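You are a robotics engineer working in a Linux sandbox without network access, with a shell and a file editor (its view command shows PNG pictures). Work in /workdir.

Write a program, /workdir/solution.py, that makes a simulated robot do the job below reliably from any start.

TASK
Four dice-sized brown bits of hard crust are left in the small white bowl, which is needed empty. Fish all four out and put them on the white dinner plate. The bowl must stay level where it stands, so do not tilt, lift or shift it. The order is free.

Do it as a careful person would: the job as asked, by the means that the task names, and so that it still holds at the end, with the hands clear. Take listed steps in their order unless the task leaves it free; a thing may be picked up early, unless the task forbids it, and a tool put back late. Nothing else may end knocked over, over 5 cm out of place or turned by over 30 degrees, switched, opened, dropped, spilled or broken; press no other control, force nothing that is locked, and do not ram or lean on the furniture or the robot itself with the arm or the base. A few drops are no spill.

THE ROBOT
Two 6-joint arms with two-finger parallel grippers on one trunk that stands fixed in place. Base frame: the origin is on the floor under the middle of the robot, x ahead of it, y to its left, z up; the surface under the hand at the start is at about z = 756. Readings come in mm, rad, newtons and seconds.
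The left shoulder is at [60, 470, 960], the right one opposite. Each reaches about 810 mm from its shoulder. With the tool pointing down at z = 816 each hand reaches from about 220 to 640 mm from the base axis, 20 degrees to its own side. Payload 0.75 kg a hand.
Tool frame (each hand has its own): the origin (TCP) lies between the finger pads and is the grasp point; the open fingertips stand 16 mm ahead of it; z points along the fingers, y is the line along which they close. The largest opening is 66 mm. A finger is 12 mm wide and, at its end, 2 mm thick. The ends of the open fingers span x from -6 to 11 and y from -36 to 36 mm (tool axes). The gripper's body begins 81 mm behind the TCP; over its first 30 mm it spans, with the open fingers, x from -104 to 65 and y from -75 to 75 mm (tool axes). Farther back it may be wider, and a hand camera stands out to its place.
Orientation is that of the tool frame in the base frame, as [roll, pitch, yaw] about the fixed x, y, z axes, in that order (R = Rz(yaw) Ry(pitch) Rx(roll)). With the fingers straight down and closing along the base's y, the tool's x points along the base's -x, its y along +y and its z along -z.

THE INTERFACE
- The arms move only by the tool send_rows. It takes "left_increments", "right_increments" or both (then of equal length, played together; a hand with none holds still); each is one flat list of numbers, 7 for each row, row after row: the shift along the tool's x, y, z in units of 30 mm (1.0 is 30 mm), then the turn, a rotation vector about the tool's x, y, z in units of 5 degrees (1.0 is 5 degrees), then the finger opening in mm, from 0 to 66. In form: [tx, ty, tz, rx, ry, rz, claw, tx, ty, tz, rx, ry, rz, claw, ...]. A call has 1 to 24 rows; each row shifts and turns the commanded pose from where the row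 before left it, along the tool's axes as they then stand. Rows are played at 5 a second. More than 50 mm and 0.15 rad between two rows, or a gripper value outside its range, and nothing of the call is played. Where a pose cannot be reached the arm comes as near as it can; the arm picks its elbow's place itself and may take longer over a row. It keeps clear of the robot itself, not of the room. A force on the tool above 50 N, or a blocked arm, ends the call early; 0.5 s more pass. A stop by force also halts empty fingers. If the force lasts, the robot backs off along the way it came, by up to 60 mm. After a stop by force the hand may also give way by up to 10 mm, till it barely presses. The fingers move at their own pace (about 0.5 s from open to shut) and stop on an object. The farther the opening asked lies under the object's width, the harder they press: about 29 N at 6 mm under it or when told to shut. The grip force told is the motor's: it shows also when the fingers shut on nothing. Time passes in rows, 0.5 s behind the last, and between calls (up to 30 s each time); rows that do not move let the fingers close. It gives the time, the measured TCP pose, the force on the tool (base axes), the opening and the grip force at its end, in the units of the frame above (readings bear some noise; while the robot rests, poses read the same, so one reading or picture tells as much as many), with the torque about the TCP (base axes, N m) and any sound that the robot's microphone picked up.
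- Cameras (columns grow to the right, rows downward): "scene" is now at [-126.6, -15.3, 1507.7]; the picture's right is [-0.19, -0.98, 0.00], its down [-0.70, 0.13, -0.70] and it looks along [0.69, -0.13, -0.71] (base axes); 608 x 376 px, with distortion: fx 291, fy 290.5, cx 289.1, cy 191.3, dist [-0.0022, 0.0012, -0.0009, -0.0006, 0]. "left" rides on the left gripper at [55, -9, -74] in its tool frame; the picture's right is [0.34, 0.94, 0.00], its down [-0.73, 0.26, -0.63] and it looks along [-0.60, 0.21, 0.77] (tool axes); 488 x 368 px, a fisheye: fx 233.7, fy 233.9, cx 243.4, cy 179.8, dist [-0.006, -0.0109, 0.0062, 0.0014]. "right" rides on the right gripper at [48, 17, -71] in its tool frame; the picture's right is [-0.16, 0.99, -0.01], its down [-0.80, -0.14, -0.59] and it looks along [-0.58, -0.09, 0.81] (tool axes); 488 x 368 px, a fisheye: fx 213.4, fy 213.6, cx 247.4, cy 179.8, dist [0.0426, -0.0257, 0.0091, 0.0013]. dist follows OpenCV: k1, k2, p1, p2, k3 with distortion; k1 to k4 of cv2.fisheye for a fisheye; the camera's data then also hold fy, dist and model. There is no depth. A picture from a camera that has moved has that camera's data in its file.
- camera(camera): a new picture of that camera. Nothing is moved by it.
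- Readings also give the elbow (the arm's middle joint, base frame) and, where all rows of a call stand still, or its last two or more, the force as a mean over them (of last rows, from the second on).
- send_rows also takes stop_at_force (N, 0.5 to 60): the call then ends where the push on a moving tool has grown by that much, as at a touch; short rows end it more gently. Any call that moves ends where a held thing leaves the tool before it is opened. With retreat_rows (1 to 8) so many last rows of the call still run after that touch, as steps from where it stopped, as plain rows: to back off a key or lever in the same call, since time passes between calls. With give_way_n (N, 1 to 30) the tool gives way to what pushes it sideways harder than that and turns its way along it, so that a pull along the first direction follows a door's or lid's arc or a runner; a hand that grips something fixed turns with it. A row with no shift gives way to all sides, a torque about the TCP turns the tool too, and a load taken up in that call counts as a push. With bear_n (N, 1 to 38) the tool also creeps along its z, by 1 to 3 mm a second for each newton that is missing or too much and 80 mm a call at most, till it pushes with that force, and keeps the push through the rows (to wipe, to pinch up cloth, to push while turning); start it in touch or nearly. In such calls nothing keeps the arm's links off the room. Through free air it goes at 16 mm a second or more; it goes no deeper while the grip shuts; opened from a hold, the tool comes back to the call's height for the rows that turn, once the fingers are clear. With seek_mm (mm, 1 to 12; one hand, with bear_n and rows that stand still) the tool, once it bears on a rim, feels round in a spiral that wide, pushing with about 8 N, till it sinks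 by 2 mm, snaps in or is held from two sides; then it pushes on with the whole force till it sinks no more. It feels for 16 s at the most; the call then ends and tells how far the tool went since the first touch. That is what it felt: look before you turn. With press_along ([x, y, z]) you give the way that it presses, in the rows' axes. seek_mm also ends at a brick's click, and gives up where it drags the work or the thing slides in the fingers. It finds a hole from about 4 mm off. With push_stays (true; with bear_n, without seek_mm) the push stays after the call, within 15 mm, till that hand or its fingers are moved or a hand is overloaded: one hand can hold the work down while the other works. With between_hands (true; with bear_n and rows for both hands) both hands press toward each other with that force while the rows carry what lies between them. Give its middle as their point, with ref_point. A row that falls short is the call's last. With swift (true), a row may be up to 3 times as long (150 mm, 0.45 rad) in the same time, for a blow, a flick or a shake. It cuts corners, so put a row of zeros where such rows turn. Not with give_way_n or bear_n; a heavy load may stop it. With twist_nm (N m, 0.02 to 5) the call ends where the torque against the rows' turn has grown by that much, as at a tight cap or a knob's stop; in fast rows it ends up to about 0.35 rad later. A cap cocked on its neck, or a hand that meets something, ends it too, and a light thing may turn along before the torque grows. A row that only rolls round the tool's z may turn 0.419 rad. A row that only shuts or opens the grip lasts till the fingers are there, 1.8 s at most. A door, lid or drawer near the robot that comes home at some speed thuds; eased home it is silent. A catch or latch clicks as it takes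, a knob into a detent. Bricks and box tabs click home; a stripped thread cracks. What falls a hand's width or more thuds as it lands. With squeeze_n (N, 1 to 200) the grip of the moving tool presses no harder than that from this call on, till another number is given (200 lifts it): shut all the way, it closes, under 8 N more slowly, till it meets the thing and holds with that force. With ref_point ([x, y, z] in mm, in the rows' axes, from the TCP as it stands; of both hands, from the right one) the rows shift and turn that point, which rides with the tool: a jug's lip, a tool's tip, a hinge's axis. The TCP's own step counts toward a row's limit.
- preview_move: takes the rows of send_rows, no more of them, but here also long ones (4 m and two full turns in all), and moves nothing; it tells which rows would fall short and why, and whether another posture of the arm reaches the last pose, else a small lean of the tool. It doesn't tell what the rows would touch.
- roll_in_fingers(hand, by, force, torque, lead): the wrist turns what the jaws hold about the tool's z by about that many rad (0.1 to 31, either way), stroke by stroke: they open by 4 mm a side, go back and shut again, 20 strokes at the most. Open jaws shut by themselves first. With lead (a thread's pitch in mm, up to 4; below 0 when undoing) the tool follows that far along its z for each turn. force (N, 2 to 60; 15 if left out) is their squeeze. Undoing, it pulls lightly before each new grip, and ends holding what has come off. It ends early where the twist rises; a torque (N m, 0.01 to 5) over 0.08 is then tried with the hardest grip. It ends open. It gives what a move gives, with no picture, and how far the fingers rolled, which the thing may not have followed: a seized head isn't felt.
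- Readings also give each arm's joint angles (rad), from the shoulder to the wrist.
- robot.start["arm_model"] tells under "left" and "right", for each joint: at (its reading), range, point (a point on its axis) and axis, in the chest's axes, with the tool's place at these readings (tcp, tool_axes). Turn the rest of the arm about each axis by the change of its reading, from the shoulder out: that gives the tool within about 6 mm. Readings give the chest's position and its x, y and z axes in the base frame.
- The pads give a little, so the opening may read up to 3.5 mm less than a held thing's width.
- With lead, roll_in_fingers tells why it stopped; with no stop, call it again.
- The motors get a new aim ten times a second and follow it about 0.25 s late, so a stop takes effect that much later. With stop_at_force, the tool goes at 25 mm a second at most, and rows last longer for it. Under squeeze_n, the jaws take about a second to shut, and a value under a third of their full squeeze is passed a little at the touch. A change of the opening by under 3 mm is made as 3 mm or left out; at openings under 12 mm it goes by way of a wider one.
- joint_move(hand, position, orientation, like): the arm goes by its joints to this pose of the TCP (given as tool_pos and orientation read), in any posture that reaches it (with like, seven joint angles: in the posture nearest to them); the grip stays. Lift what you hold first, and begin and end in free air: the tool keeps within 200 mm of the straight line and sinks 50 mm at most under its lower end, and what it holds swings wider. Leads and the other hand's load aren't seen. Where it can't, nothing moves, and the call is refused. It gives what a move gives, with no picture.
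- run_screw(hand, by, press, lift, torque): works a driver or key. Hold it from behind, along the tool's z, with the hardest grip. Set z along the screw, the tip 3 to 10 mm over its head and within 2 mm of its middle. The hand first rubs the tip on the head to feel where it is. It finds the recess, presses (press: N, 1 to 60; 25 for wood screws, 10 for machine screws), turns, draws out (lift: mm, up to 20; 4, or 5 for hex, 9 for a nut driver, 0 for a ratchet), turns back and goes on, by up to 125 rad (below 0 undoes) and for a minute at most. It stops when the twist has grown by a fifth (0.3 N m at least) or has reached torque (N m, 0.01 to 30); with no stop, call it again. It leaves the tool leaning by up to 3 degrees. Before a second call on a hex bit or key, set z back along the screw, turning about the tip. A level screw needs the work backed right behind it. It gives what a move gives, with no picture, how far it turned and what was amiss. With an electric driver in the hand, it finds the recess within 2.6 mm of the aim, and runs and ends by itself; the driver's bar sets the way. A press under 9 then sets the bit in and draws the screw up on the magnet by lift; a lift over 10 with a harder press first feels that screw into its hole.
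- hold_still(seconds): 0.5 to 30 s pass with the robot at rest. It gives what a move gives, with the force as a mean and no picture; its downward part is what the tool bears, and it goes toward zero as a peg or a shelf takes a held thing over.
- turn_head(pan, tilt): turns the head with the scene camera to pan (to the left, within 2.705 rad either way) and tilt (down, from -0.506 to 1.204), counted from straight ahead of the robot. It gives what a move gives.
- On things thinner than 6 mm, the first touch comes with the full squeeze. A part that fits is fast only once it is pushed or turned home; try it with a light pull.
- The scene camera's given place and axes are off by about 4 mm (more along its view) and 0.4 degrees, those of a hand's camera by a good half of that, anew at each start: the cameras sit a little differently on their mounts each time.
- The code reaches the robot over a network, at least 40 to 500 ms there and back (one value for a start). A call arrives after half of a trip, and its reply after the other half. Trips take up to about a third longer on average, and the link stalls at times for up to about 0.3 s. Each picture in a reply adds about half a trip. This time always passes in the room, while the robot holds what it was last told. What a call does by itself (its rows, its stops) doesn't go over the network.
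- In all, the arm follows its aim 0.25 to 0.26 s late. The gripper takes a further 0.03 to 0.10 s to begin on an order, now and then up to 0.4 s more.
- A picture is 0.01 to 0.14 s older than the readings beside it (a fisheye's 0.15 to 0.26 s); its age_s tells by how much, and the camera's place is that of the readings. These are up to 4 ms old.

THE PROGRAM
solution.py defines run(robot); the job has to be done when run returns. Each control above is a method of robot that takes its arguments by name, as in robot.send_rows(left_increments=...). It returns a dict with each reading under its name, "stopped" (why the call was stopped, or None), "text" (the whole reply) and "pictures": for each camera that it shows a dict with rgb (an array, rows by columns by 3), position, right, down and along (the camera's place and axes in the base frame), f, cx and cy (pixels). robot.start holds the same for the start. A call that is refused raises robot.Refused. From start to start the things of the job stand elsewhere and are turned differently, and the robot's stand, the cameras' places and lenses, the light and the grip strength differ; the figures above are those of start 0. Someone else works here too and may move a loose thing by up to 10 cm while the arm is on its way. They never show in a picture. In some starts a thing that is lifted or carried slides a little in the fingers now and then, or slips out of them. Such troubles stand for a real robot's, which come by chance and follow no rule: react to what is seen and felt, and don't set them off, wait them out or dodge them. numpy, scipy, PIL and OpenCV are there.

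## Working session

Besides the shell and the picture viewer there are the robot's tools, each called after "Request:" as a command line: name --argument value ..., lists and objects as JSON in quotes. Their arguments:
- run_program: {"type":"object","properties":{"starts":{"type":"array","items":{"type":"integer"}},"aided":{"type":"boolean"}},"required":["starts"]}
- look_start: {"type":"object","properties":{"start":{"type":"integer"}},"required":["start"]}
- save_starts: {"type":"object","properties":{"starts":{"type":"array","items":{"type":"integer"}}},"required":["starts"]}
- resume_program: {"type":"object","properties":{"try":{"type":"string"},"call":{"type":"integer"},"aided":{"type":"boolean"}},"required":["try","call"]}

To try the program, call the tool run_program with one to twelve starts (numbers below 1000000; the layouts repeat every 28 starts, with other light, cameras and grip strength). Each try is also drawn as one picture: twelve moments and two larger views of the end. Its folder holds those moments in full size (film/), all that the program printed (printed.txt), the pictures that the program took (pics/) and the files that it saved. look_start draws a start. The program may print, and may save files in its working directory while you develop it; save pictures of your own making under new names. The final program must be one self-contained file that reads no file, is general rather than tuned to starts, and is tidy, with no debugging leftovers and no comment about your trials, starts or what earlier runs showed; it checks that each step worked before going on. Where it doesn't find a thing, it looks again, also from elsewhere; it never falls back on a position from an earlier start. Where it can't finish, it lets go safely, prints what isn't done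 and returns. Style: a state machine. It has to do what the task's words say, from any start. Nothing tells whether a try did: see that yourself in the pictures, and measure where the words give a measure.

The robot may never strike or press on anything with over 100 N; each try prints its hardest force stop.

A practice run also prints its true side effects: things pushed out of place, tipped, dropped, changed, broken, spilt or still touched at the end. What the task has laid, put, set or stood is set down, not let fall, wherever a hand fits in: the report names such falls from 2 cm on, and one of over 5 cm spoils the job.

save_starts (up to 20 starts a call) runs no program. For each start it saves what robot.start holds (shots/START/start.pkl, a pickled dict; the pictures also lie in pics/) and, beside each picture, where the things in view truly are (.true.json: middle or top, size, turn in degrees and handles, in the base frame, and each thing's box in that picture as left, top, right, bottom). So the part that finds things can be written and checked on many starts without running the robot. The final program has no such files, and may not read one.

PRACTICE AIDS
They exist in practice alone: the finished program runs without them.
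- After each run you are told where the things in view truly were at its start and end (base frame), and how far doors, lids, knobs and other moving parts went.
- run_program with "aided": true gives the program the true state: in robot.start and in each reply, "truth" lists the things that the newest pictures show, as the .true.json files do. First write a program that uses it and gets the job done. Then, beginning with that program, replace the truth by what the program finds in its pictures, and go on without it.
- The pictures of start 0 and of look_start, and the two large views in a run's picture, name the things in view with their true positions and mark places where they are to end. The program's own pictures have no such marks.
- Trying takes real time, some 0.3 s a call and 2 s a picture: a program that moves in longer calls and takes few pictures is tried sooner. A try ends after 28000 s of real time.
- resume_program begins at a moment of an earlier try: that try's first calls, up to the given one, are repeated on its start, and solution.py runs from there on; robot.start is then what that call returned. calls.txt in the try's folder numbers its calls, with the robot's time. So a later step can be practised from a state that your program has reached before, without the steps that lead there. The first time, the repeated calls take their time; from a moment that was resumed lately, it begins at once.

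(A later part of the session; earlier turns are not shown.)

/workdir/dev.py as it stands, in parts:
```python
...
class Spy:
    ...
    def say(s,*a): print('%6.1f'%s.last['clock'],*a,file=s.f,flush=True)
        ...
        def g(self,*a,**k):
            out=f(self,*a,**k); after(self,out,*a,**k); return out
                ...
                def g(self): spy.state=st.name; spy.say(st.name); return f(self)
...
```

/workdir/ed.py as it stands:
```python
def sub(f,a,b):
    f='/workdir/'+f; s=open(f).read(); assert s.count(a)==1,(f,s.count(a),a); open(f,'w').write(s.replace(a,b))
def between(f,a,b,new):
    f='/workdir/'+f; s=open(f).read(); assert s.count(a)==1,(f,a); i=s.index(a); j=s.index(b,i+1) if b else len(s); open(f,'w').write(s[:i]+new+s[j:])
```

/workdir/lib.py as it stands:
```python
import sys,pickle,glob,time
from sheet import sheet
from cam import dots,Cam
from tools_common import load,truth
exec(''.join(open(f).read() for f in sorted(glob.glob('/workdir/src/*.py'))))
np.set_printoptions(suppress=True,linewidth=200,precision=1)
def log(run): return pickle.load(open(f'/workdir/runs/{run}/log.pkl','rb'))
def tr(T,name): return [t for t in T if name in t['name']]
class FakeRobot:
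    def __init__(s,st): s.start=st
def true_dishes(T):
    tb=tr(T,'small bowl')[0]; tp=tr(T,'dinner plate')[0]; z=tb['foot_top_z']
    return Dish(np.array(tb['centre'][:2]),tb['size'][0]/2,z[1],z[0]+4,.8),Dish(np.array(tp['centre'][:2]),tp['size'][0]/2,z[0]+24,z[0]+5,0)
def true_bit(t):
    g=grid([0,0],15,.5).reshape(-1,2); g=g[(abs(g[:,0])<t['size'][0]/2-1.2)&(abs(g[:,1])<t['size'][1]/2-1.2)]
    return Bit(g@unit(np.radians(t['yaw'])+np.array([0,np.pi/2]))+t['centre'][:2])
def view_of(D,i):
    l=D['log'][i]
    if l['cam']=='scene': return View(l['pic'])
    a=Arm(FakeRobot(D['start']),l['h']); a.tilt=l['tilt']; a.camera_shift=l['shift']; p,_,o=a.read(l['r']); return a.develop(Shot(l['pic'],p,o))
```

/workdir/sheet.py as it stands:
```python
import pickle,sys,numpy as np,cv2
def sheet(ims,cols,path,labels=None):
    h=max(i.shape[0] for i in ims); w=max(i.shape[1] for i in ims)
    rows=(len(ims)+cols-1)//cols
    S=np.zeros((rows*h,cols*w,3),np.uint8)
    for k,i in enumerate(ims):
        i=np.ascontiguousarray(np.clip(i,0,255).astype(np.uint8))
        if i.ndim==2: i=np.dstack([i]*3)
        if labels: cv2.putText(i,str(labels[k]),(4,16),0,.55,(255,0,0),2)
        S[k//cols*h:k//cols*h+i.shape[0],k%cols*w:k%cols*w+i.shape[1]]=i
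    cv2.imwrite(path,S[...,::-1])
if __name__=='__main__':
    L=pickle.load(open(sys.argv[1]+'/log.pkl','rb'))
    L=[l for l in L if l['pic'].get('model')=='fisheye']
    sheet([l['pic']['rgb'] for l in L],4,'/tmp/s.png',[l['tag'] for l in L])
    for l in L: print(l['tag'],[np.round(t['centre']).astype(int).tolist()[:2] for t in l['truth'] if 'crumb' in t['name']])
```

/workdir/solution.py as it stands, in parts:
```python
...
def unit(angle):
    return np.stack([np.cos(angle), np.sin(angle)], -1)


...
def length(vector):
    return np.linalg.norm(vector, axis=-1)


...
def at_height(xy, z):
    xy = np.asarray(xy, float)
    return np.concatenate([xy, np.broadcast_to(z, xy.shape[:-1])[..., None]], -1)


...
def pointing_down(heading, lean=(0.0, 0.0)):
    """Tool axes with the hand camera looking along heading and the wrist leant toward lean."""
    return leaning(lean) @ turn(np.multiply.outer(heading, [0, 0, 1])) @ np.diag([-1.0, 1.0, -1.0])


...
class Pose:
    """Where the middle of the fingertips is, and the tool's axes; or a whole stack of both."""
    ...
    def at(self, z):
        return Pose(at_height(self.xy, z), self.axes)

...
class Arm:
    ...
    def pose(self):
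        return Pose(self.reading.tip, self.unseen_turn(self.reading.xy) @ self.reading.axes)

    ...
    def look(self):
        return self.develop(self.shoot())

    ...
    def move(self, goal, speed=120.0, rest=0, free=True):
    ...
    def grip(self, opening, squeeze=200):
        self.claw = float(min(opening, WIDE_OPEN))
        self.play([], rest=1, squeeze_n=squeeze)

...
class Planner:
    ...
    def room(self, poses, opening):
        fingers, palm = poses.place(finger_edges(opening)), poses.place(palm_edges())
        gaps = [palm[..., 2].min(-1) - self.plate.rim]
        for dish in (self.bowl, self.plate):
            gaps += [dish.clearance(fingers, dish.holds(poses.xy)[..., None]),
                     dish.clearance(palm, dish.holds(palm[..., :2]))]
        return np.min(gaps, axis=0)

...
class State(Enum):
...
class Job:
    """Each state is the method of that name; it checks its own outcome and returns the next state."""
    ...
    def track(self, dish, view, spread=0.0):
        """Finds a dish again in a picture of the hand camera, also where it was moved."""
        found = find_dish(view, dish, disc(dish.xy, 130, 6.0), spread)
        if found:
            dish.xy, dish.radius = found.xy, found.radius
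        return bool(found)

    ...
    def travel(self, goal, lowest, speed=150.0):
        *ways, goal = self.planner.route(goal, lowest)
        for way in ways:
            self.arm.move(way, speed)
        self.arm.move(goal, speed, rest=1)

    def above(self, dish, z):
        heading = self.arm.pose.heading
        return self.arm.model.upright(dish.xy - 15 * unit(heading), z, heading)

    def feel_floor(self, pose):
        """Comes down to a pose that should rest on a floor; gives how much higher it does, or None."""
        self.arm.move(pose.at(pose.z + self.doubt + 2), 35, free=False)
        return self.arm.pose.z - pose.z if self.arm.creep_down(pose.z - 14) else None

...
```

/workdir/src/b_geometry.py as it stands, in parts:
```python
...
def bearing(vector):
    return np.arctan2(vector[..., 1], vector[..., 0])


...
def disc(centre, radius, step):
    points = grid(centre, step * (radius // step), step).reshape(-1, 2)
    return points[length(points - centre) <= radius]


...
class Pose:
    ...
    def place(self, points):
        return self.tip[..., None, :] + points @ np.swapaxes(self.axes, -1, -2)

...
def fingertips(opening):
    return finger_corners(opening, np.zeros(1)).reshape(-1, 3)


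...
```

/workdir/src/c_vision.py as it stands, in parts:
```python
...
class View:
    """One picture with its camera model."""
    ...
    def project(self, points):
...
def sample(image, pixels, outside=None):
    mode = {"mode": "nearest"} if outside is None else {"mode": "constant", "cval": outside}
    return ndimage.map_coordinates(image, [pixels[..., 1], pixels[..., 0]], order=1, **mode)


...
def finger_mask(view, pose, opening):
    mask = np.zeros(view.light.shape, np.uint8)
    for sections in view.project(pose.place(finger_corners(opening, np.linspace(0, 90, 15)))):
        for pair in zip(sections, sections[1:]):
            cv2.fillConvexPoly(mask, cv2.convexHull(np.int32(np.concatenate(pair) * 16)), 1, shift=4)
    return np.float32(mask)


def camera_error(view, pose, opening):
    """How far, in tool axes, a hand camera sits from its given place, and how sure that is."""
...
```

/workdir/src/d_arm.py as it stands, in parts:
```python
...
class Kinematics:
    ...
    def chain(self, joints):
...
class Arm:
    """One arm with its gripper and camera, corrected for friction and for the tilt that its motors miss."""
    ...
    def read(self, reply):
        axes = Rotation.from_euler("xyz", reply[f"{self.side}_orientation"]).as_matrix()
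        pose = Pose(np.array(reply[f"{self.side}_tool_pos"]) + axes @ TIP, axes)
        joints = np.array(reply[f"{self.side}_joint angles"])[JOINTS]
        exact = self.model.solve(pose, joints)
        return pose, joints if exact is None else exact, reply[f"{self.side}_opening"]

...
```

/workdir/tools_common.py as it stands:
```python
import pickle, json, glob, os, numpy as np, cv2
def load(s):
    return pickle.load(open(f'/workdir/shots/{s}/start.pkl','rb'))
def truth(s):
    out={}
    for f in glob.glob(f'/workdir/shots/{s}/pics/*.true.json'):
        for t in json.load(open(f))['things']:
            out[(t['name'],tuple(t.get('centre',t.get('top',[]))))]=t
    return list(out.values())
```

View /tmp/s.png

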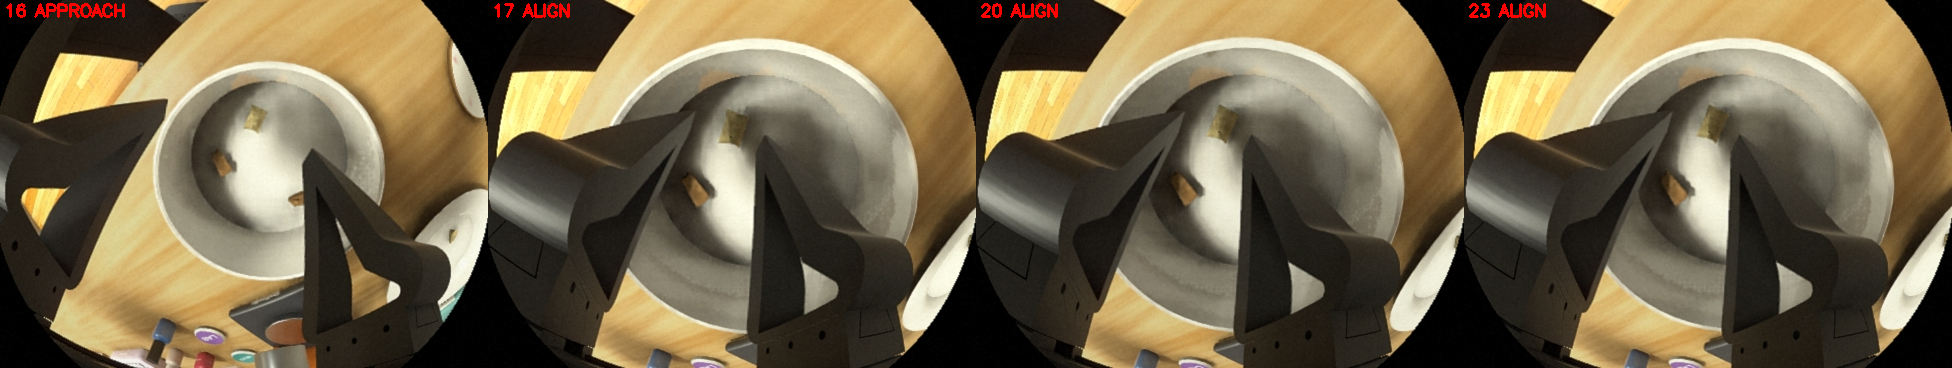

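```bash
cd /workdir && cat > exp6.py <<'EOF'

def probe(self):
    spy=self.robot; arm=self.arm
    def bowl():
        t=[t for t in spy.last['truth'] if t['name']=='small bowl'][0]; return t
    t=bowl(); spy.say('TRUE',t)
    self.travel(self.above(self.bowl,self.high),self.low); self.track(self.bowl,arm.look())
    h=arm.pose.heading
    p=Pose(at_height(self.bowl.xy,self.bowl.floor),pointing_down(h))
    arm.grip(26); arm.move(p.at(self.low),rest=1); self.track(self.bowl,arm.look()); p.tip[:2]=self.bowl.xy
    arm.move(p.at(p.z+25),50)
    f=self.feel_floor(p); floor=arm.pose.z
    arm.move(p.at(floor+12),35)
    self.bowl.floor=floor; self.bowl.radius=t['size'][0]/2
    c=[q for q in spy.last['truth'] if 'crumb' in q['name']][0]
    self.bowl.rim=floor+t['foot_top_z'][1]-c['foot_top_z'][0]
    print('R',self.bowl.radius,'depth',self.bowl.rim-floor)
    for lean,angs in [(0,[0,180,90,270,45,225,135,315]),(0.25,[180,135,225,90,270]),(-0.2,[0,45,315])]:
        ax=pointing_down(h,lean*unit(h))
        for a in angs:
            mid=self.bowl.xy-55*np.tan(lean)*unit(h)
            arm.move(Pose(at_height(mid,self.low),ax),60,rest=1); self.track(self.bowl,arm.look())
            off=self.bowl.xy-bowl()['centre'][:2]; b0=np.array(bowl()['centre'][:2])
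            mid=self.bowl.xy-55*np.tan(lean)*unit(h)
            z=floor+4+6*abs(lean)
            arm.move(Pose(at_height(mid,z+6),ax),50)
            for d in range(10,60,3):
                arm.move(Pose(at_height(mid+d*unit(h+np.radians(a)),z),ax),30,free=False)
                if length(bowl()['centre'][:2]-b0)>=2.9: break
            self.bowl.xy=bowl()['centre'][:2]+off
            fr=unit(h+np.array([0,np.pi/2]))
            print('lean',lean,'dir',a,'tip rel',fr@(arm.pose.xy-self.bowl.xy),'z %.1f'%(arm.pose.z-floor),'room %.1f'%self.planner.room(arm.pose,26),'bowl moved',fr@(bowl()['centre'][:2]-b0),'off',off)
            arm.look()
            arm.move(Pose(at_height(self.bowl.xy-55*np.tan(lean)*unit(h),z+15),ax),50)
    return State.DONE
Job.check_bowl=probe
EOF
cat src/*.py dev.py exp6.py > solution.py
```

```text
(no output)
```

Request:
run_program --starts '[2]' --aided true

```text
start 2: the program ran to its end; ended at 255 s after 214 calls; force stops 0; side effects: none; picture: runs/010_start2/film.png
truly, at the start (base frame, mm): crumb of crust middle [323.0, -163.0, 771.0], turned -130.0 degrees; dinner plate middle [482.0, -306.0, 775.0], turned 41.0 degrees; crumb of crust middle [341.0, -118.0, 771.0], turned -13.0 degrees; crumb of crust middle [288.0, -136.0, 770.0], turned -80.0 degrees; crumb of crust middle [315.0, -94.0, 771.0], turned 114.0 degrees; small bowl middle [320.0, -124.0, 791.0], turned 70.0 degrees; nail polish cap middle [205.0, -525.0, 819.0], turned -137.0 degrees; gel polish cap middle [235.0, -572.0, 819.0], turned -137.0 degrees; nail polish bottle middle [205.0, -525.0, 786.0], turned -137.0 degrees; top coat cap middle [188.0, -584.0, 819.0], turned -136.0 degrees; badge blank middle [234.0, -456.0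, 767.0], turned -81.0 degrees; gel polish bottle middle [235.0, -572.0, 786.0], turned -137.0 degrees; top coat bottle middle [188.0, -584.0, 786.0], turned -136.0 degrees; badge press lever middle [373.0, -442.0, 880.0], turned to -0.0 degrees (shut 0.0, open 21.0); badge blank middle [316.0, -528.0, 767.0], turned -153.0 degrees; press-on nail stand middle [260.0, -644.0, 776.0], turned -140.0 degrees
truly, at the end (base frame, mm): crumb of crust middle [332.0, -159.0, 771.0], turned -129.0 degrees; dinner plate middle [482.0, -306.0, 775.0], turned 41.0 degrees; crumb of crust middle [356.0, -82.0, 771.0], turned 6.0 degrees; crumb of crust middle [284.0, -131.0, 770.0], turned -82.0 degrees; crumb of crust middle [333.0, -66.0, 771.0], turned 115.0 degrees; small bowl middle [328.0, -112.0, 791.0], turned 71.0 degrees; blank coaster middle [467.0, -59.0, 766.0], turned 37.0 degrees; eraser middle [547.0, -27.0, 768.0], turned -73.0 degrees; crumpled paper middle [539.0, 72.0, 785.0], turned 69.0 degrees; desk top drawer middle [568.0, -159.0, 591.0], slid to 0.0 (shut 0.0, open 447.0); whiteboard eraser middle [643.0, 47.0, 778.0], turned -147.0 degrees; badge press lever middle [373.0, -442.0, 880.0], turned to -0.0 degrees (shut 0.0, open 21.0); record player record player speed dial middle [577.0, 438.0, 875.0], turned to 0.0 degrees (shut 0.0, open 120.0); badge blank middle [234.0, -456.0, 767.0], turned -81.0 degrees; crumpled paper middle [599.0, 155.0, 785.0], turned 43.0 degrees; glue stick middle [707.0, -111.0, 800.0], turned -137.0 degrees
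truly, parts that move: badge press lever turns from 0 (shut) to 21 (open) degrees: -0 at the start, -0 to -0 on the way, -0 at the end; label maker z key slides from 0 (shut) to 2 (open) mm: -0 at the start, -0 to -0 on the way, -0 at the end; record player record player speed dial turns from 0 (shut) to 120 (open) degrees: 0 at the start, 0 to 0 on the way, 0 at the end; music keyboard high b key slides from 0 (shut) to 6 (open) mm: -0 at the start, -0 to -0 on the way, -0 at the end; record player platter turns from 0 (shut) to 360 (open) degrees: 0 at the start, 0 to 0 on the way, 0 at the end; record player tone arm turns from 0 (shut) to 40 (open) degrees: 0 at the start, 0 to 0 on the way, 0 at the end; music keyboard high a key slides from 0 (shut) to 6 (open) mm: -0 at the start, -0 to -0 on the way, -0 at the end; music keyboard top c key slides from 0 (shut) to 6 (open) mm: -0 at the start, -0 to -0 on the way, -0 at the end
R 65.5 depth 52.999999999999886
lean 0 dir 0 tip rel [24.  1.] z 4.7 room -0.4 bowl moved [ 6.2 -1.5] off [-0.9 -0.9]
lean 0 dir 180 tip rel [-31.4   0.4] z 3.5 room 0.4 bowl moved [-3.  -1.1] off [-0.5 -1.7]
lean 0 dir 90 tip rel [-0.8 20.4] z 3.8 room -0.3 bowl moved [0.7 5.6] off [-0.7 -0.8]
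lean 0 dir 270 tip rel [  0.6 -18.1] z 4.4 room 1.3 bowl moved [ 1.7 -3.8] off [-0.7 -1.1]
lean 0 dir 45 tip rel [14.6 16.7] z 4.0 room -4.9 bowl moved [2.4 1.8] off [-0.5 -1.1]
lean 0 dir 225 tip rel [-15.9 -15.2] z 4.8 room 0.1 bowl moved [-1.7 -2.6] off [-1.  -1.4]
lean 0 dir 135 tip rel [-17.7  16.7] z 4.0 room -2.1 bowl moved [-1.8  2.4] off [-1.3 -2. ]
lean 0 dir 315 tip rel [ 14.3 -12.6] z 4.3 room -1.6 bowl moved [ 2.9 -5.3] off [-0.9 -2. ]
lean 0.25 dir 180 tip rel [-45.3   0.6] z 6.9 room 0.6 bowl moved [-4.4 -0.9] off [-1.1 -0.8]
lean 0.25 dir 135 tip rel [-32.5  19.3] z 5.5 room -3.8 bowl moved [-3.3  2.5] off [-0.9 -1.2]
lean 0.25 dir 225 tip rel [-28.6 -15.7] z 6.8 room 1.4 bowl moved [-1.7 -2.6] off [-1.2 -1. ]
lean 0.25 dir 90 tip rel [-15.2  18.6] z 4.4 room -2.5 bowl moved [1.5 6.2] off [-1.2 -0.9]
lean 0.25 dir 270 tip rel [-15.9 -16.2] z 5.0 room 0.3 bowl moved [ 1.1 -3. ] off [-1.  -0.7]
lean -0.2 dir 0 tip rel [36.6 -0.2] z 5.7 room -0.1 bowl moved [5.  0.1] off [-1.  -2.3]
lean -0.2 dir 45 tip rel [26.1 16.3] z 4.9 room -3.3 bowl moved [3.3 3.9] off [-0.6 -1.6]
lean -0.2 dir 315 tip rel [ 26.5 -15. ] z 5.4 room -2.4 bowl moved [ 1.8 -2.4] off [-0.8 -2.5]
LOCATE1 SURVEY1 CHECK_B1
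```

```bash
cd /workdir && cat > /tmp/a.py <<'EOF'
from lib import *
D=log(sys.argv[1]); J=D['J']; a,b=int(sys.argv[2]),int(sys.argv[3])
K=Kinematics(D['start'],J[a][0])
for i in range(a,b):
    s,n,aim,q,k,r=J[i]; _,_,aim0,q0,_,_=J[i-1]
    print(i,n[:6].ljust(6),k,'daim',(aim-aim0)*1000,'dq',(q-q0)*1000,'lag',(q-aim)*1000,'z %.1f'%K.chain(q)[0].z)
p,pts,d=K.chain(q); print(q, np.cross(d,p.tip-pts)[:,2])
EOF
PYTHONPATH=. python3 /tmp/a.py 009_start10 44 82
```

```text
Traceback (most recent call last):
  File "/tmp/a.py", line 1, in <module>
    from lib import *
  File "/workdir/lib.py", line 2, in <module>
    from sheet import sheet
  File "/workdir/sheet.py", line 1, in <module>
    import pickle,sys,numpy as np,cv2
ModuleNotFoundError: No module named 'cv2'
```

```bash
cd /workdir && cp /tmp/a.py jshow.py && python3 jshow.py 009_start10 44 82
```

```text
44 follow 9 daim [ 366.6 -356.2  555.2    8.   169.6  374.6] dq [ 365.7 -339.5  553.5    0.   162.3  371.9] lag [  2.5  27.9  11.8  -7.3 -12.6   1. ] z 930.5
45 follow 6 daim [  77.9  340.2 -559.9  107.9  278.8 -621.5] dq [  73.4  307.7 -579.7  107.5  293.9 -614.8] lag [-1.9 -4.5 -8.  -7.7  2.5  7.7] z 931.9
46 follow 5 daim [-84.8 -50.3  91.4 -30.5 189.5 -68.5] dq [-76.6  -8.4  91.3 -28.4 191.  -72.2] lag [ 6.3 37.4 -8.1 -5.5  4.   4. ] z 921.8
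47 follow 3 daim [  -1.1  106.6  146.     3.2 -175.1   -6.1] dq [  -3.    62.9  145.9   -1.9 -175.3   -7.6] lag [  4.4  -6.4  -8.2 -10.6   3.8   2.4] z 844.0
48 grip   0 daim [0. 0. 0. 0. 0. 0.] dq [ 0.  -1.   3.6 -0.  -2.6 -0.1] lag [  4.4  -7.3  -4.6 -10.6   1.2   2.3] z 843.5
49 follow 2 daim [ 10.7  19.  -10.6 -33.1  -0.5 -86.9] dq [  4.7  19.8  -3.8 -25.   -1.  -85. ] lag [-1.6 -6.5  2.2 -2.5  0.6  4.2] z 834.0
50 follow 4 daim [  0.7  30.7  59.1  -0.8 -85.4  -1.5] dq [  0.4  26.9  60.   -0.8 -93.4  -2.6] lag [ -1.8 -10.3   3.1  -2.5  -7.3   3.1] z 799.7
51 follow 3 daim [ -0.5  28.4  13.9  -1.  -38.6  -2.3] dq [  0.2  34.4  -2.   -2.7 -23.9  -5.1] lag [ -1.1  -4.3 -12.9  -4.1   7.4   0.3] z 780.7
52 creep_ 1 daim [ 0.   2.9  0.9 -0.  -3.9 -0.1] dq [  0.5  -1.9  10.5  -0.1 -13.   -0.3] lag [-0.5 -9.1 -3.3 -4.2 -1.8 -0. ] z 778.3
53 creep_ 1 daim [-0.   3.   0.8 -0.  -3.8 -0.1] dq [ 0.4  7.4 -6.6  1.2  1.8  0.9] lag [ -0.2  -4.7 -10.7  -3.    3.9   0.9] z 776.2
54 creep_ 1 daim [-0.   3.   0.7 -0.  -3.8 -0.1] dq [ 0.3 -0.5  1.4 -1.8 -1.7 -0.1] lag [  0.1  -8.2 -10.   -4.7   5.9   0.9] z 776.0
55 creep_ 1 daim [-0.   3.1  0.6 -0.  -3.7 -0.1] dq [ 0.1  1.8 -3.2  0.   1.4  0.1] lag [  0.2  -9.5 -13.9  -4.7  11.    1.1] z 775.9
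56 follow 2 daim [ -5.8 -59.5  -4.8   5.3  28.9   7.3] dq [ -2.  -13.6   7.8   1.5   9.3   2.8] lag [ 4.  36.4 -1.3 -8.6 -8.6 -3.5] z 781.9
57 follow 1 daim [ -0.   49.4  -0.1   0.5 -15.6   0.4] dq [ -0.6  10.9 -10.1   4.7  -0.2   1.9] lag [  3.3  -2.1 -11.3  -4.4   6.8  -1.9] z 778.5
58 creep_ 1 daim [-0.   3.   0.8 -0.  -3.8 -0.1] dq [ 0.4  5.2 -3.2 -1.3 -2.8  1. ] lag [  3.8   0.2 -15.3  -5.7   7.8  -0.8] z 776.3
59 grip   0 daim [0. 0. 0. 0. 0. 0.] dq [ -2.    7.6 -18.9   4.4  14.2   1.3] lag [  1.7   7.8 -34.3  -1.3  21.9   0.5] z 777.6
60 follow 5 daim [   1.6  -77.9 -196.3    4.9  233.1    6.3] dq [   0.3  -65.1 -138.7    2.8  199.7    0.8] lag [  0.4  20.7  23.3  -3.4 -11.4  -5. ] z 857.3
61 follow 6 daim [ -12.  -387.5  437.1  -57.4 -396.3  -29.4] dq [  -7.3 -374.5  409.4  -55.3 -383.9  -13.9] lag [ 5.1 33.8 -4.3 -1.4  1.  10.5] z 930.8
62 follow 6 daim [ -16.3  302.3 -352.3  129.5  406.3   24.7] dq [ -20.5  262.1 -346.6  122.9  400.3   14. ] lag [ 1.  -6.4  1.3 -8.  -5.1 -0.2] z 902.4
63 follow 2 daim [   5.6   13.4  177.6  -11.3 -189.3  -26.2] dq [   1.6   11.5  171.9   -5.9 -190.1  -20. ] lag [-3.  -8.2 -4.4 -2.6 -6.   6. ] z 843.6
64 grip   0 daim [0. 0. 0. 0. 0. 0.] dq [-0.   9.9 -3.4 -0.7  9.1 -1.3] lag [-3.   1.8 -7.8 -3.2  3.1  4.7] z 840.0
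65 follow 2 daim [  32.3   84.2 -131.7  -67.2   80.8   37.1] dq [  30.8   78.2 -126.6  -62.7   75.7   34.7] lag [-4.5 -4.2 -2.6  1.3 -2.   2.3] z 833.6
66 follow 4 daim [  0.8  29.8  57.2  -1.9 -87.2 -10.4] dq [  1.7  39.1  30.3  -8.1 -71.1  -4.7] lag [ -3.6   5.1 -29.6  -4.8  14.2   8.1] z 801.3
67 follow 4 daim [ -6.1  30.   10.9   6.4 -43.1  -2.6] dq [ -3.1  29.5  13.7   5.6 -44.9  -7.2] lag [ -0.5   4.6 -26.7  -5.6  12.3   3.5] z 779.7
68 creep_ 1 daim [-0.   2.9  0.9 -0.  -3.8 -0.1] dq [ 0.3  6.9 -0.1  0.8  0.3 -0.5] lag [ -0.2   8.5 -27.8  -4.8  16.5   3.1] z 776.2
69 creep_ 1 daim [-0.   3.   0.8 -0.  -3.8 -0.1] dq [-0.4 -1.   2.   0.6 -2.7 -0.6] lag [ -0.6   4.5 -26.6  -4.2  17.5   2.5] z 776.1
70 creep_ 1 daim [-0.   3.   0.7 -0.  -3.7 -0.1] dq [0. 0. 0. 0. 0. 0.] lag [ -0.6   1.5 -27.3  -4.2  21.2   2.6] z 776.1
71 follow 2 daim [  4.9 -56.3  -4.2  -5.6  26.9   7.8] dq [  0.7  -0.3 -11.7  -3.5  21.    2. ] lag [ -4.8  57.4 -34.8  -2.2  15.4  -3.1] z 780.5
72 follow 1 daim [  0.5  -0.2   8.7  -0.3 -20.6   1.1] dq [  3.1  -8.2  14.   -4.3 -25.8   2.8] lag [ -2.3  49.5 -29.4  -6.2  10.3  -1.4] z 779.5
73 creep_ 1 daim [ 0.   2.9  0.9 -0.  -3.8 -0.1] dq [ 1.1 -2.7 10.1 -1.1 -9.1  0.6] lag [ -1.1  43.8 -20.3  -7.3   5.   -0.8] z 778.0
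74 creep_ 1 daim [-0.   2.1  0.6 -0.  -2.7 -0. ] dq [-0.3 -0.2  0.9  0.7 -2.6 -0.5] lag [ -1.4  41.6 -19.9  -6.6   5.1  -1.2] z 777.7
75 creep_ 1 daim [-0.   1.6  0.4 -0.  -2.  -0. ] dq [ 0.5  0.6 -1.6 -0.2 -1.7  2. ] lag [ -0.9  40.6 -21.9  -6.8   5.5   0.8] z 777.6
76 grip   0 daim [0. 0. 0. 0. 0. 0.] dq [  0.2   1.  -10.4  -1.4  11.3  -1.4] lag [ -0.7  41.6 -32.3  -8.2  16.7  -0.6] z 780.2
77 follow 7 daim [  -0.   -65.9 -112.9    0.7  165.9    3.1] dq [  1.1 -63.7 -84.1   1.1 147.7   3.7] lag [ 0.4 43.8 -3.5 -7.8 -1.4  0. ] z 842.9
78 follow 6 daim [ -14.7 -364.   364.7  -50.8 -327.   -28.7] dq [ -14.5 -376.6  368.6  -44.7 -328.8  -25.7] lag [ 0.7 31.2  0.4 -1.7 -3.2  3. ] z 930.1
79 follow 6 daim [ -20.   318.8 -379.   128.8  414.6   15.1] dq [ -20.6  294.7 -399.6  126.4  425.2   13.5] lag [  0.1   7.2 -20.2  -4.    7.4   1.4] z 899.7
80 follow 2 daim [   4.9    6.6  184.6  -12.4 -187.5  -25.1] dq [  -0.7    0.3  183.6   -6.6 -188.   -17.5] lag [ -5.6   0.9 -21.3   1.8   6.9   8.9] z 844.2
81 grip   0 daim [0. 0. 0. 0. 0. 0.] dq [ 0.4  2.3 -2.  -1.2  2.2 -3.3] lag [ -5.2   3.2 -23.3   0.6   9.1   5.7] z 843.6
[ 0.8  1.   0.7  0.1  1.8 -0.4] [  -0.  -503.2 -220.7   17.7   77.3    0.7]
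```

```bash
cd /workdir && cat > t_cam.py <<'EOF'
from lib import *
ims=[];lab=[]
for run in sys.argv[1:]:
    D=log(run)
    for i,l in enumerate(D['log']):
        if l['cam']=='scene': continue
        a=Arm(FakeRobot(D['start']),l['h']); p,_,o=a.read(l['r'])
        if l['tag'] not in('SURVEY','ALIGN','CHECK_BOWL') or i>12: continue
        v=View(l['pic'])
        try: s,m=camera_error(v,p,o)
        except Exception as e: s,m=None,0
        print(run,i,l['tag'],o,s,'%.2f'%m)
        if o<33:
            im=np.array(l['pic']['rgb']).copy(); k=finger_mask(v,p,o)
            im=cv2.resize(im,None,fx=3,fy=3,interpolation=cv2.INTER_CUBIC); k=cv2.resize(k,None,fx=3,fy=3)>0.5
            im[k^ndimage.binary_erosion(k)]=(255,0,0); c=np.int32(v.project(p.tip)*3)
            ims.append(im[c[1]-150:c[1]+200,c[0]-200:c[0]+200]); lab.append(f'{run} {i}')
sheet(ims,4,'/tmp/s.png',lab)
EOF
python3 t_cam.py 009_start10 009_start2 009_start1
```

```text
009_start10 3 SURVEY 0.0 [-5.   3.9 -4.8] 0.63
009_start10 5 SURVEY 66.0 [-2.   0.3 -1.7] 0.43
009_start10 6 CHECK_BOWL 66.0 [-1.   3.2 -1.5] 0.56
009_start10 8 ALIGN 27.9 [-2.2  1.8 -2.1] 0.59
009_start10 9 CHECK_BOWL 66.0 [-1.6  2.5 -1.8] 0.37
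009_start10 11 ALIGN 29.0 [ 0.7  3.  -0.1] 0.63
009_start2 3 SURVEY 0.0 [ 0.2 -1.9 -0.2] 0.92
009_start2 5 SURVEY 66.1 [-0.7 -1.2 -0.9] 0.53
009_start2 6 CHECK_BOWL 66.1 [0.8 4.7 1.7] 0.56
009_start2 8 ALIGN 29.1 [ 0.8 -3.7 -0.2] 0.53
009_start2 12 CHECK_BOWL 65.8 [-0.3 -2.6 -0.8] 0.43
009_start1 3 SURVEY 0.0 [ 0.   3.8 -0.8] 0.99
009_start1 5 SURVEY 65.9 [-0.8  3.4 -1.3] 0.57
009_start1 6 CHECK_BOWL 65.9 [ 0.4  3.7 -0.5] 0.64
009_start1 8 ALIGN 28.1 [ 0.3  5.2 -0.9] 0.90
009_start1 9 CHECK_BOWL 65.9 [-0.4  3.4 -1.1] 0.96
009_start1 11 ALIGN 36.7 [ 0.1  4.2 -0.8] 0.49
```

View /tmp/s.png

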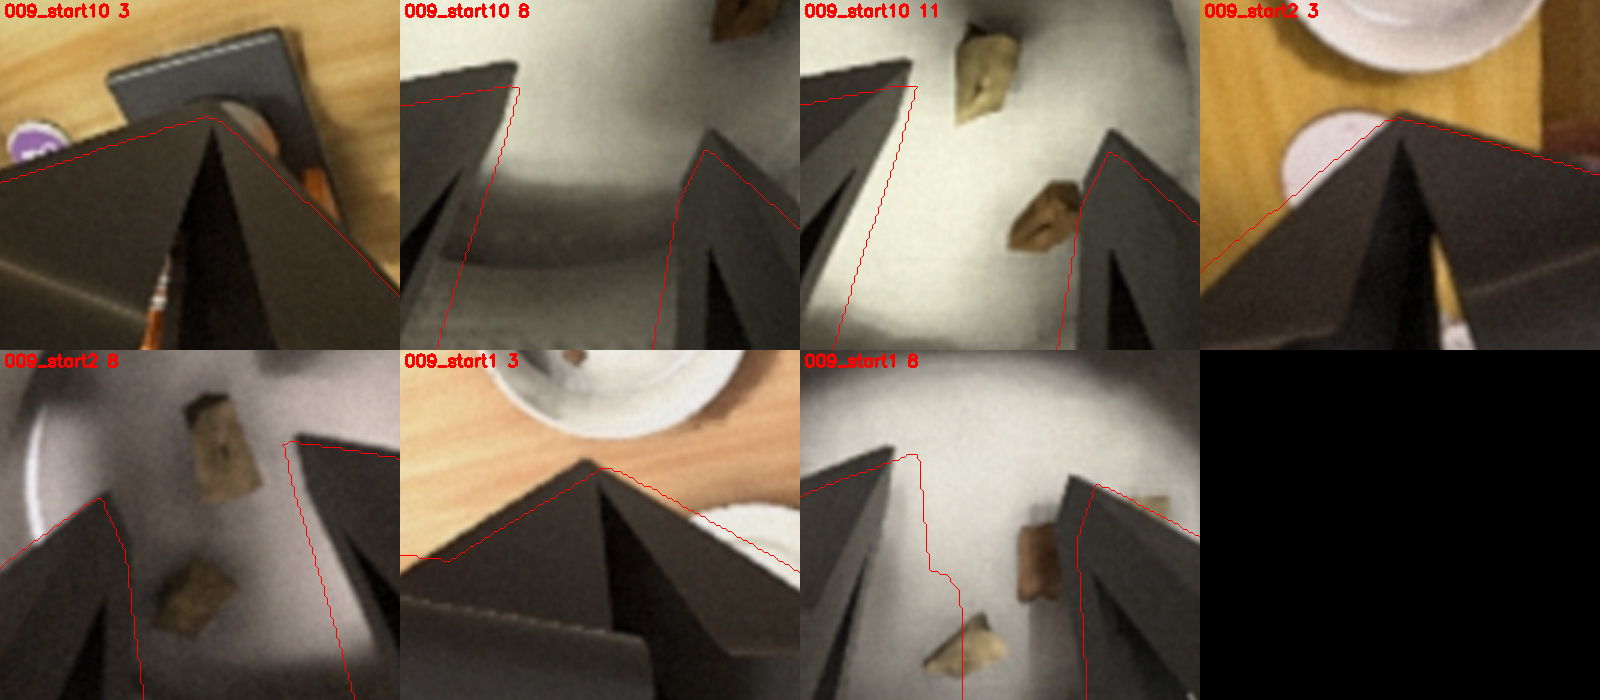

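```bash
cd /workdir && python3 - <<'EOF'
from ed import *
between('src/c_vision.py','def camera_error','@dataclass\nclass Dish','''def finger_evidence(view, pose, opening, shifts):
    """How well the outline of the fingertips lies on dark-to-light edges, for each shift in pixels."""
    mask = cv2.GaussianBlur(finger_mask(view, pose, opening), (0, 0), 1.2)
    points = np.argwhere(np.abs(mask - 0.5) < 0.18)[:, ::-1]
    points = points[length(points[:, None] - view.project(pose.place(fingertips(opening)))).min(1) < 16]
    inward = unit(bearing(np.stack([sample(slope, points) for slope in np.gradient(mask)[::-1]], -1)))
    inner, outer = (sample(view.colour.mean(2), shifts[:, None] + points + gap * inward) for gap in (1.7, -0.7))
    return np.tanh((outer - inner) / 0.5).mean(1)


''')
EOF
cat > t_cam.py <<'EOF'
from lib import *
S=disc(np.zeros(2),20,1.0)
for run in sys.argv[1:]:
    D=log(run); acc=0; out=[]
    for i,l in enumerate(D['log']):
        if l['cam']=='scene' or i>22: continue
        a=Arm(FakeRobot(D['start']),l['h']); p,_,o=a.read(l['r'])
        v=View(l['pic']); t=time.time(); e=finger_evidence(v,p,o,S); acc=acc+e; t=time.time()-t
        out.append(f"o{o:.0f}:{int(S[e.argmax()][0])},{int(S[e.argmax()][1])}({e.max():.1f})>{int(S[acc.argmax()][0])},{int(S[acc.argmax()][1])}")
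    print(run,*out,t)
EOF
python3 t_cam.py 009_start10 009_start2 009_start1 008_start0
python3 - <<'EOF'
import re,glob,numpy as np
for f in ['008_start0','009_start1','009_start2','009_start10']:
    seqs=[];cur=[];z0=None
    for l in open(f'/workdir/runs/{f}/trace.txt'):
        n=[[float(x) for x in g.replace(',',' ').split()] for g in re.findall(r'\[([-\d\. ,]+)\]',l)]
        if ' move ' in l:
            if len(cur)>3: seqs.append(np.round(-np.diff(cur),1).tolist())
            cur=[n[0][2]+n[2][2]]
        elif 'creep' in l: cur.append(n[0][2])
    print(f,*seqs[:12])
EOF
```

```text
009_start10 o0:-2,-7(0.3)>-2,-7 o66:0,-7(0.5)>-1,-7 o66:1,-7(0.6)>-1,-7 o66:2,-6(0.5)>0,-7 o28:0,-9(0.7)>0,-7 o66:0,-7(0.7)>0,-7 o66:0,-8(0.7)>0,-7 o29:-1,-9(0.7)>0,-8 o9:-19,-4(0.3)>0,-8 o9:-18,-4(0.3)>0,-8 o66:1,-7(0.4)>1,-8 o66:0,-7(0.6)>1,-8 o66:1,-7(0.7)>1,-8 o31:2,15(0.3)>1,-7 o66:0,-8(0.7)>1,-7 o66:0,-8(0.7)>1,-8 o30:1,14(0.3)>1,-7 o66:0,-7(0.7)>1,-7 o66:1,-8(0.7)>1,-7 0.01862502098083496
009_start2 o0:4,-2(0.8)>4,-2 o66:2,-4(0.7)>3,-2 o66:1,-3(0.5)>2,-2 o66:3,-2(0.7)>2,-2 o29:3,-3(0.7)>3,-2 o10:-16,-11(0.4)>3,-3 o10:-15,-9(0.3)>3,-3 o66:2,-3(0.7)>3,-3 o66:2,-1(0.5)>2,-3 o66:4,-3(0.5)>3,-3 o31:2,-2(0.5)>2,-2 o10:10,-2(0.3)>2,-2 o10:10,-2(0.3)>2,-2 o66:3,-4(0.7)>2,-3 o66:2,-4(0.6)>2,-3 o66:2,-2(0.6)>2,-3 o38:2,-8(0.4)>2,-3 o15:1,-3(0.4)>2,-3 o15:1,-3(0.4)>2,-3 0.01853466033935547
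009_start1 o0:-8,-2(0.9)>-8,-2 o66:-6,-3(0.5)>-7,-3 o66:-6,-3(0.7)>-7,-3 o66:-7,-4(0.8)>-7,-3 o28:-10,-3(0.5)>-7,-3 o66:-7,-3(0.8)>-7,-3 o66:-7,-4(0.8)>-7,-3 o37:-8,-4(0.6)>-7,-3 o17:-6,-3(0.4)>-7,-3 o17:-7,-3(0.4)>-7,-3 o66:-6,-3(0.7)>-7,-3 o66:-7,-3(0.7)>-7,-3 o66:-7,-3(0.8)>-7,-3 o28:-8,-5(0.4)>-7,-3 o10:-8,-3(0.3)>-7,-3 o10:-17,-1(0.3)>-7,-3 o66:-7,-4(0.9)>-7,-3 o66:-6,-3(0.8)>-7,-3 o66:-6,-4(0.6)>-7,-3 0.018894672393798828
008_start0 o0:-1,0(0.9)>-1,0 o66:0,-1(0.6)>-1,0 o66:-1,-1(0.7)>-1,0 o66:-1,-2(0.6)>-1,-1 o26:0,-2(0.5)>-1,-1 o9:1,-1(0.5)>-1,-1 o9:1,-1(0.4)>-1,-1 o9:1,-1(0.4)>0,-1 o9:0,-1(0.4)>0,-1 o9:0,-2(0.5)>0,-1 o9:0,0(0.4)>0,-1 o9:1,-1(0.4)>0,-1 o66:-1,-2(0.6)>0,-1 o66:-1,-2(0.6)>0,-1 o66:-1,-2(0.6)>0,-1 o27:-1,-1(0.6)>0,-1 o8:0,-1(0.5)>0,-1 o8:-1,-1(0.4)>0,-1 o66:0,-2(0.5)>0,-1 0.0201261043548584
008_start0
009_start1 [2.4, 1.9, 0.3, 0.2] [1.0, 2.1, 0.3] [3.3, -0.0, 0.2] [3.0, 1.7, 2.3, 0.2, 0.2] [2.4, 2.2, 0.2, 0.4] [0.7, 2.0, 1.5, 0.2] [2.3, 1.7, 1.5, 0.7, 0.1]
009_start2 [2.1, 1.0, 0.1] [3.4, 0.5, 0.6, 0.9, 0.1] [2.2, 1.8, 0.4, -0.0] [2.2, 2.8, 0.5, 0.9, -0.9] [3.4, 1.7, 0.3, 0.2] [2.5, -0.0, 0.9] [1.8, 1.8, 0.3, 1.1, 0.8, 0.1] [2.2, 1.3, 3.0, 0.2, 0.2] [2.2, 2.0, -0.0, 0.7, 1.0, 1.2, 0.5]
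009_start10 [1.3, 2.1, 1.1, 0.1] [1.8, 2.0, 1.2] [4.1, -0.0, 0.3, 0.3] [2.4, 2.1, 0.2, 0.1] [3.5, 0.1, -0.0] [1.5, 0.3, 0.1] [2.6, 2.1, 0.5, -0.1] [3.1, 1.0, 0.1, -0.0] [2.2, 1.5, 0.1, 0.1] [0.5, 2.1, -0.0] [1.4, 1.7, 2.6, 0.1, 0.2] [2.4, 2.9, -0.0, 0.1]
```

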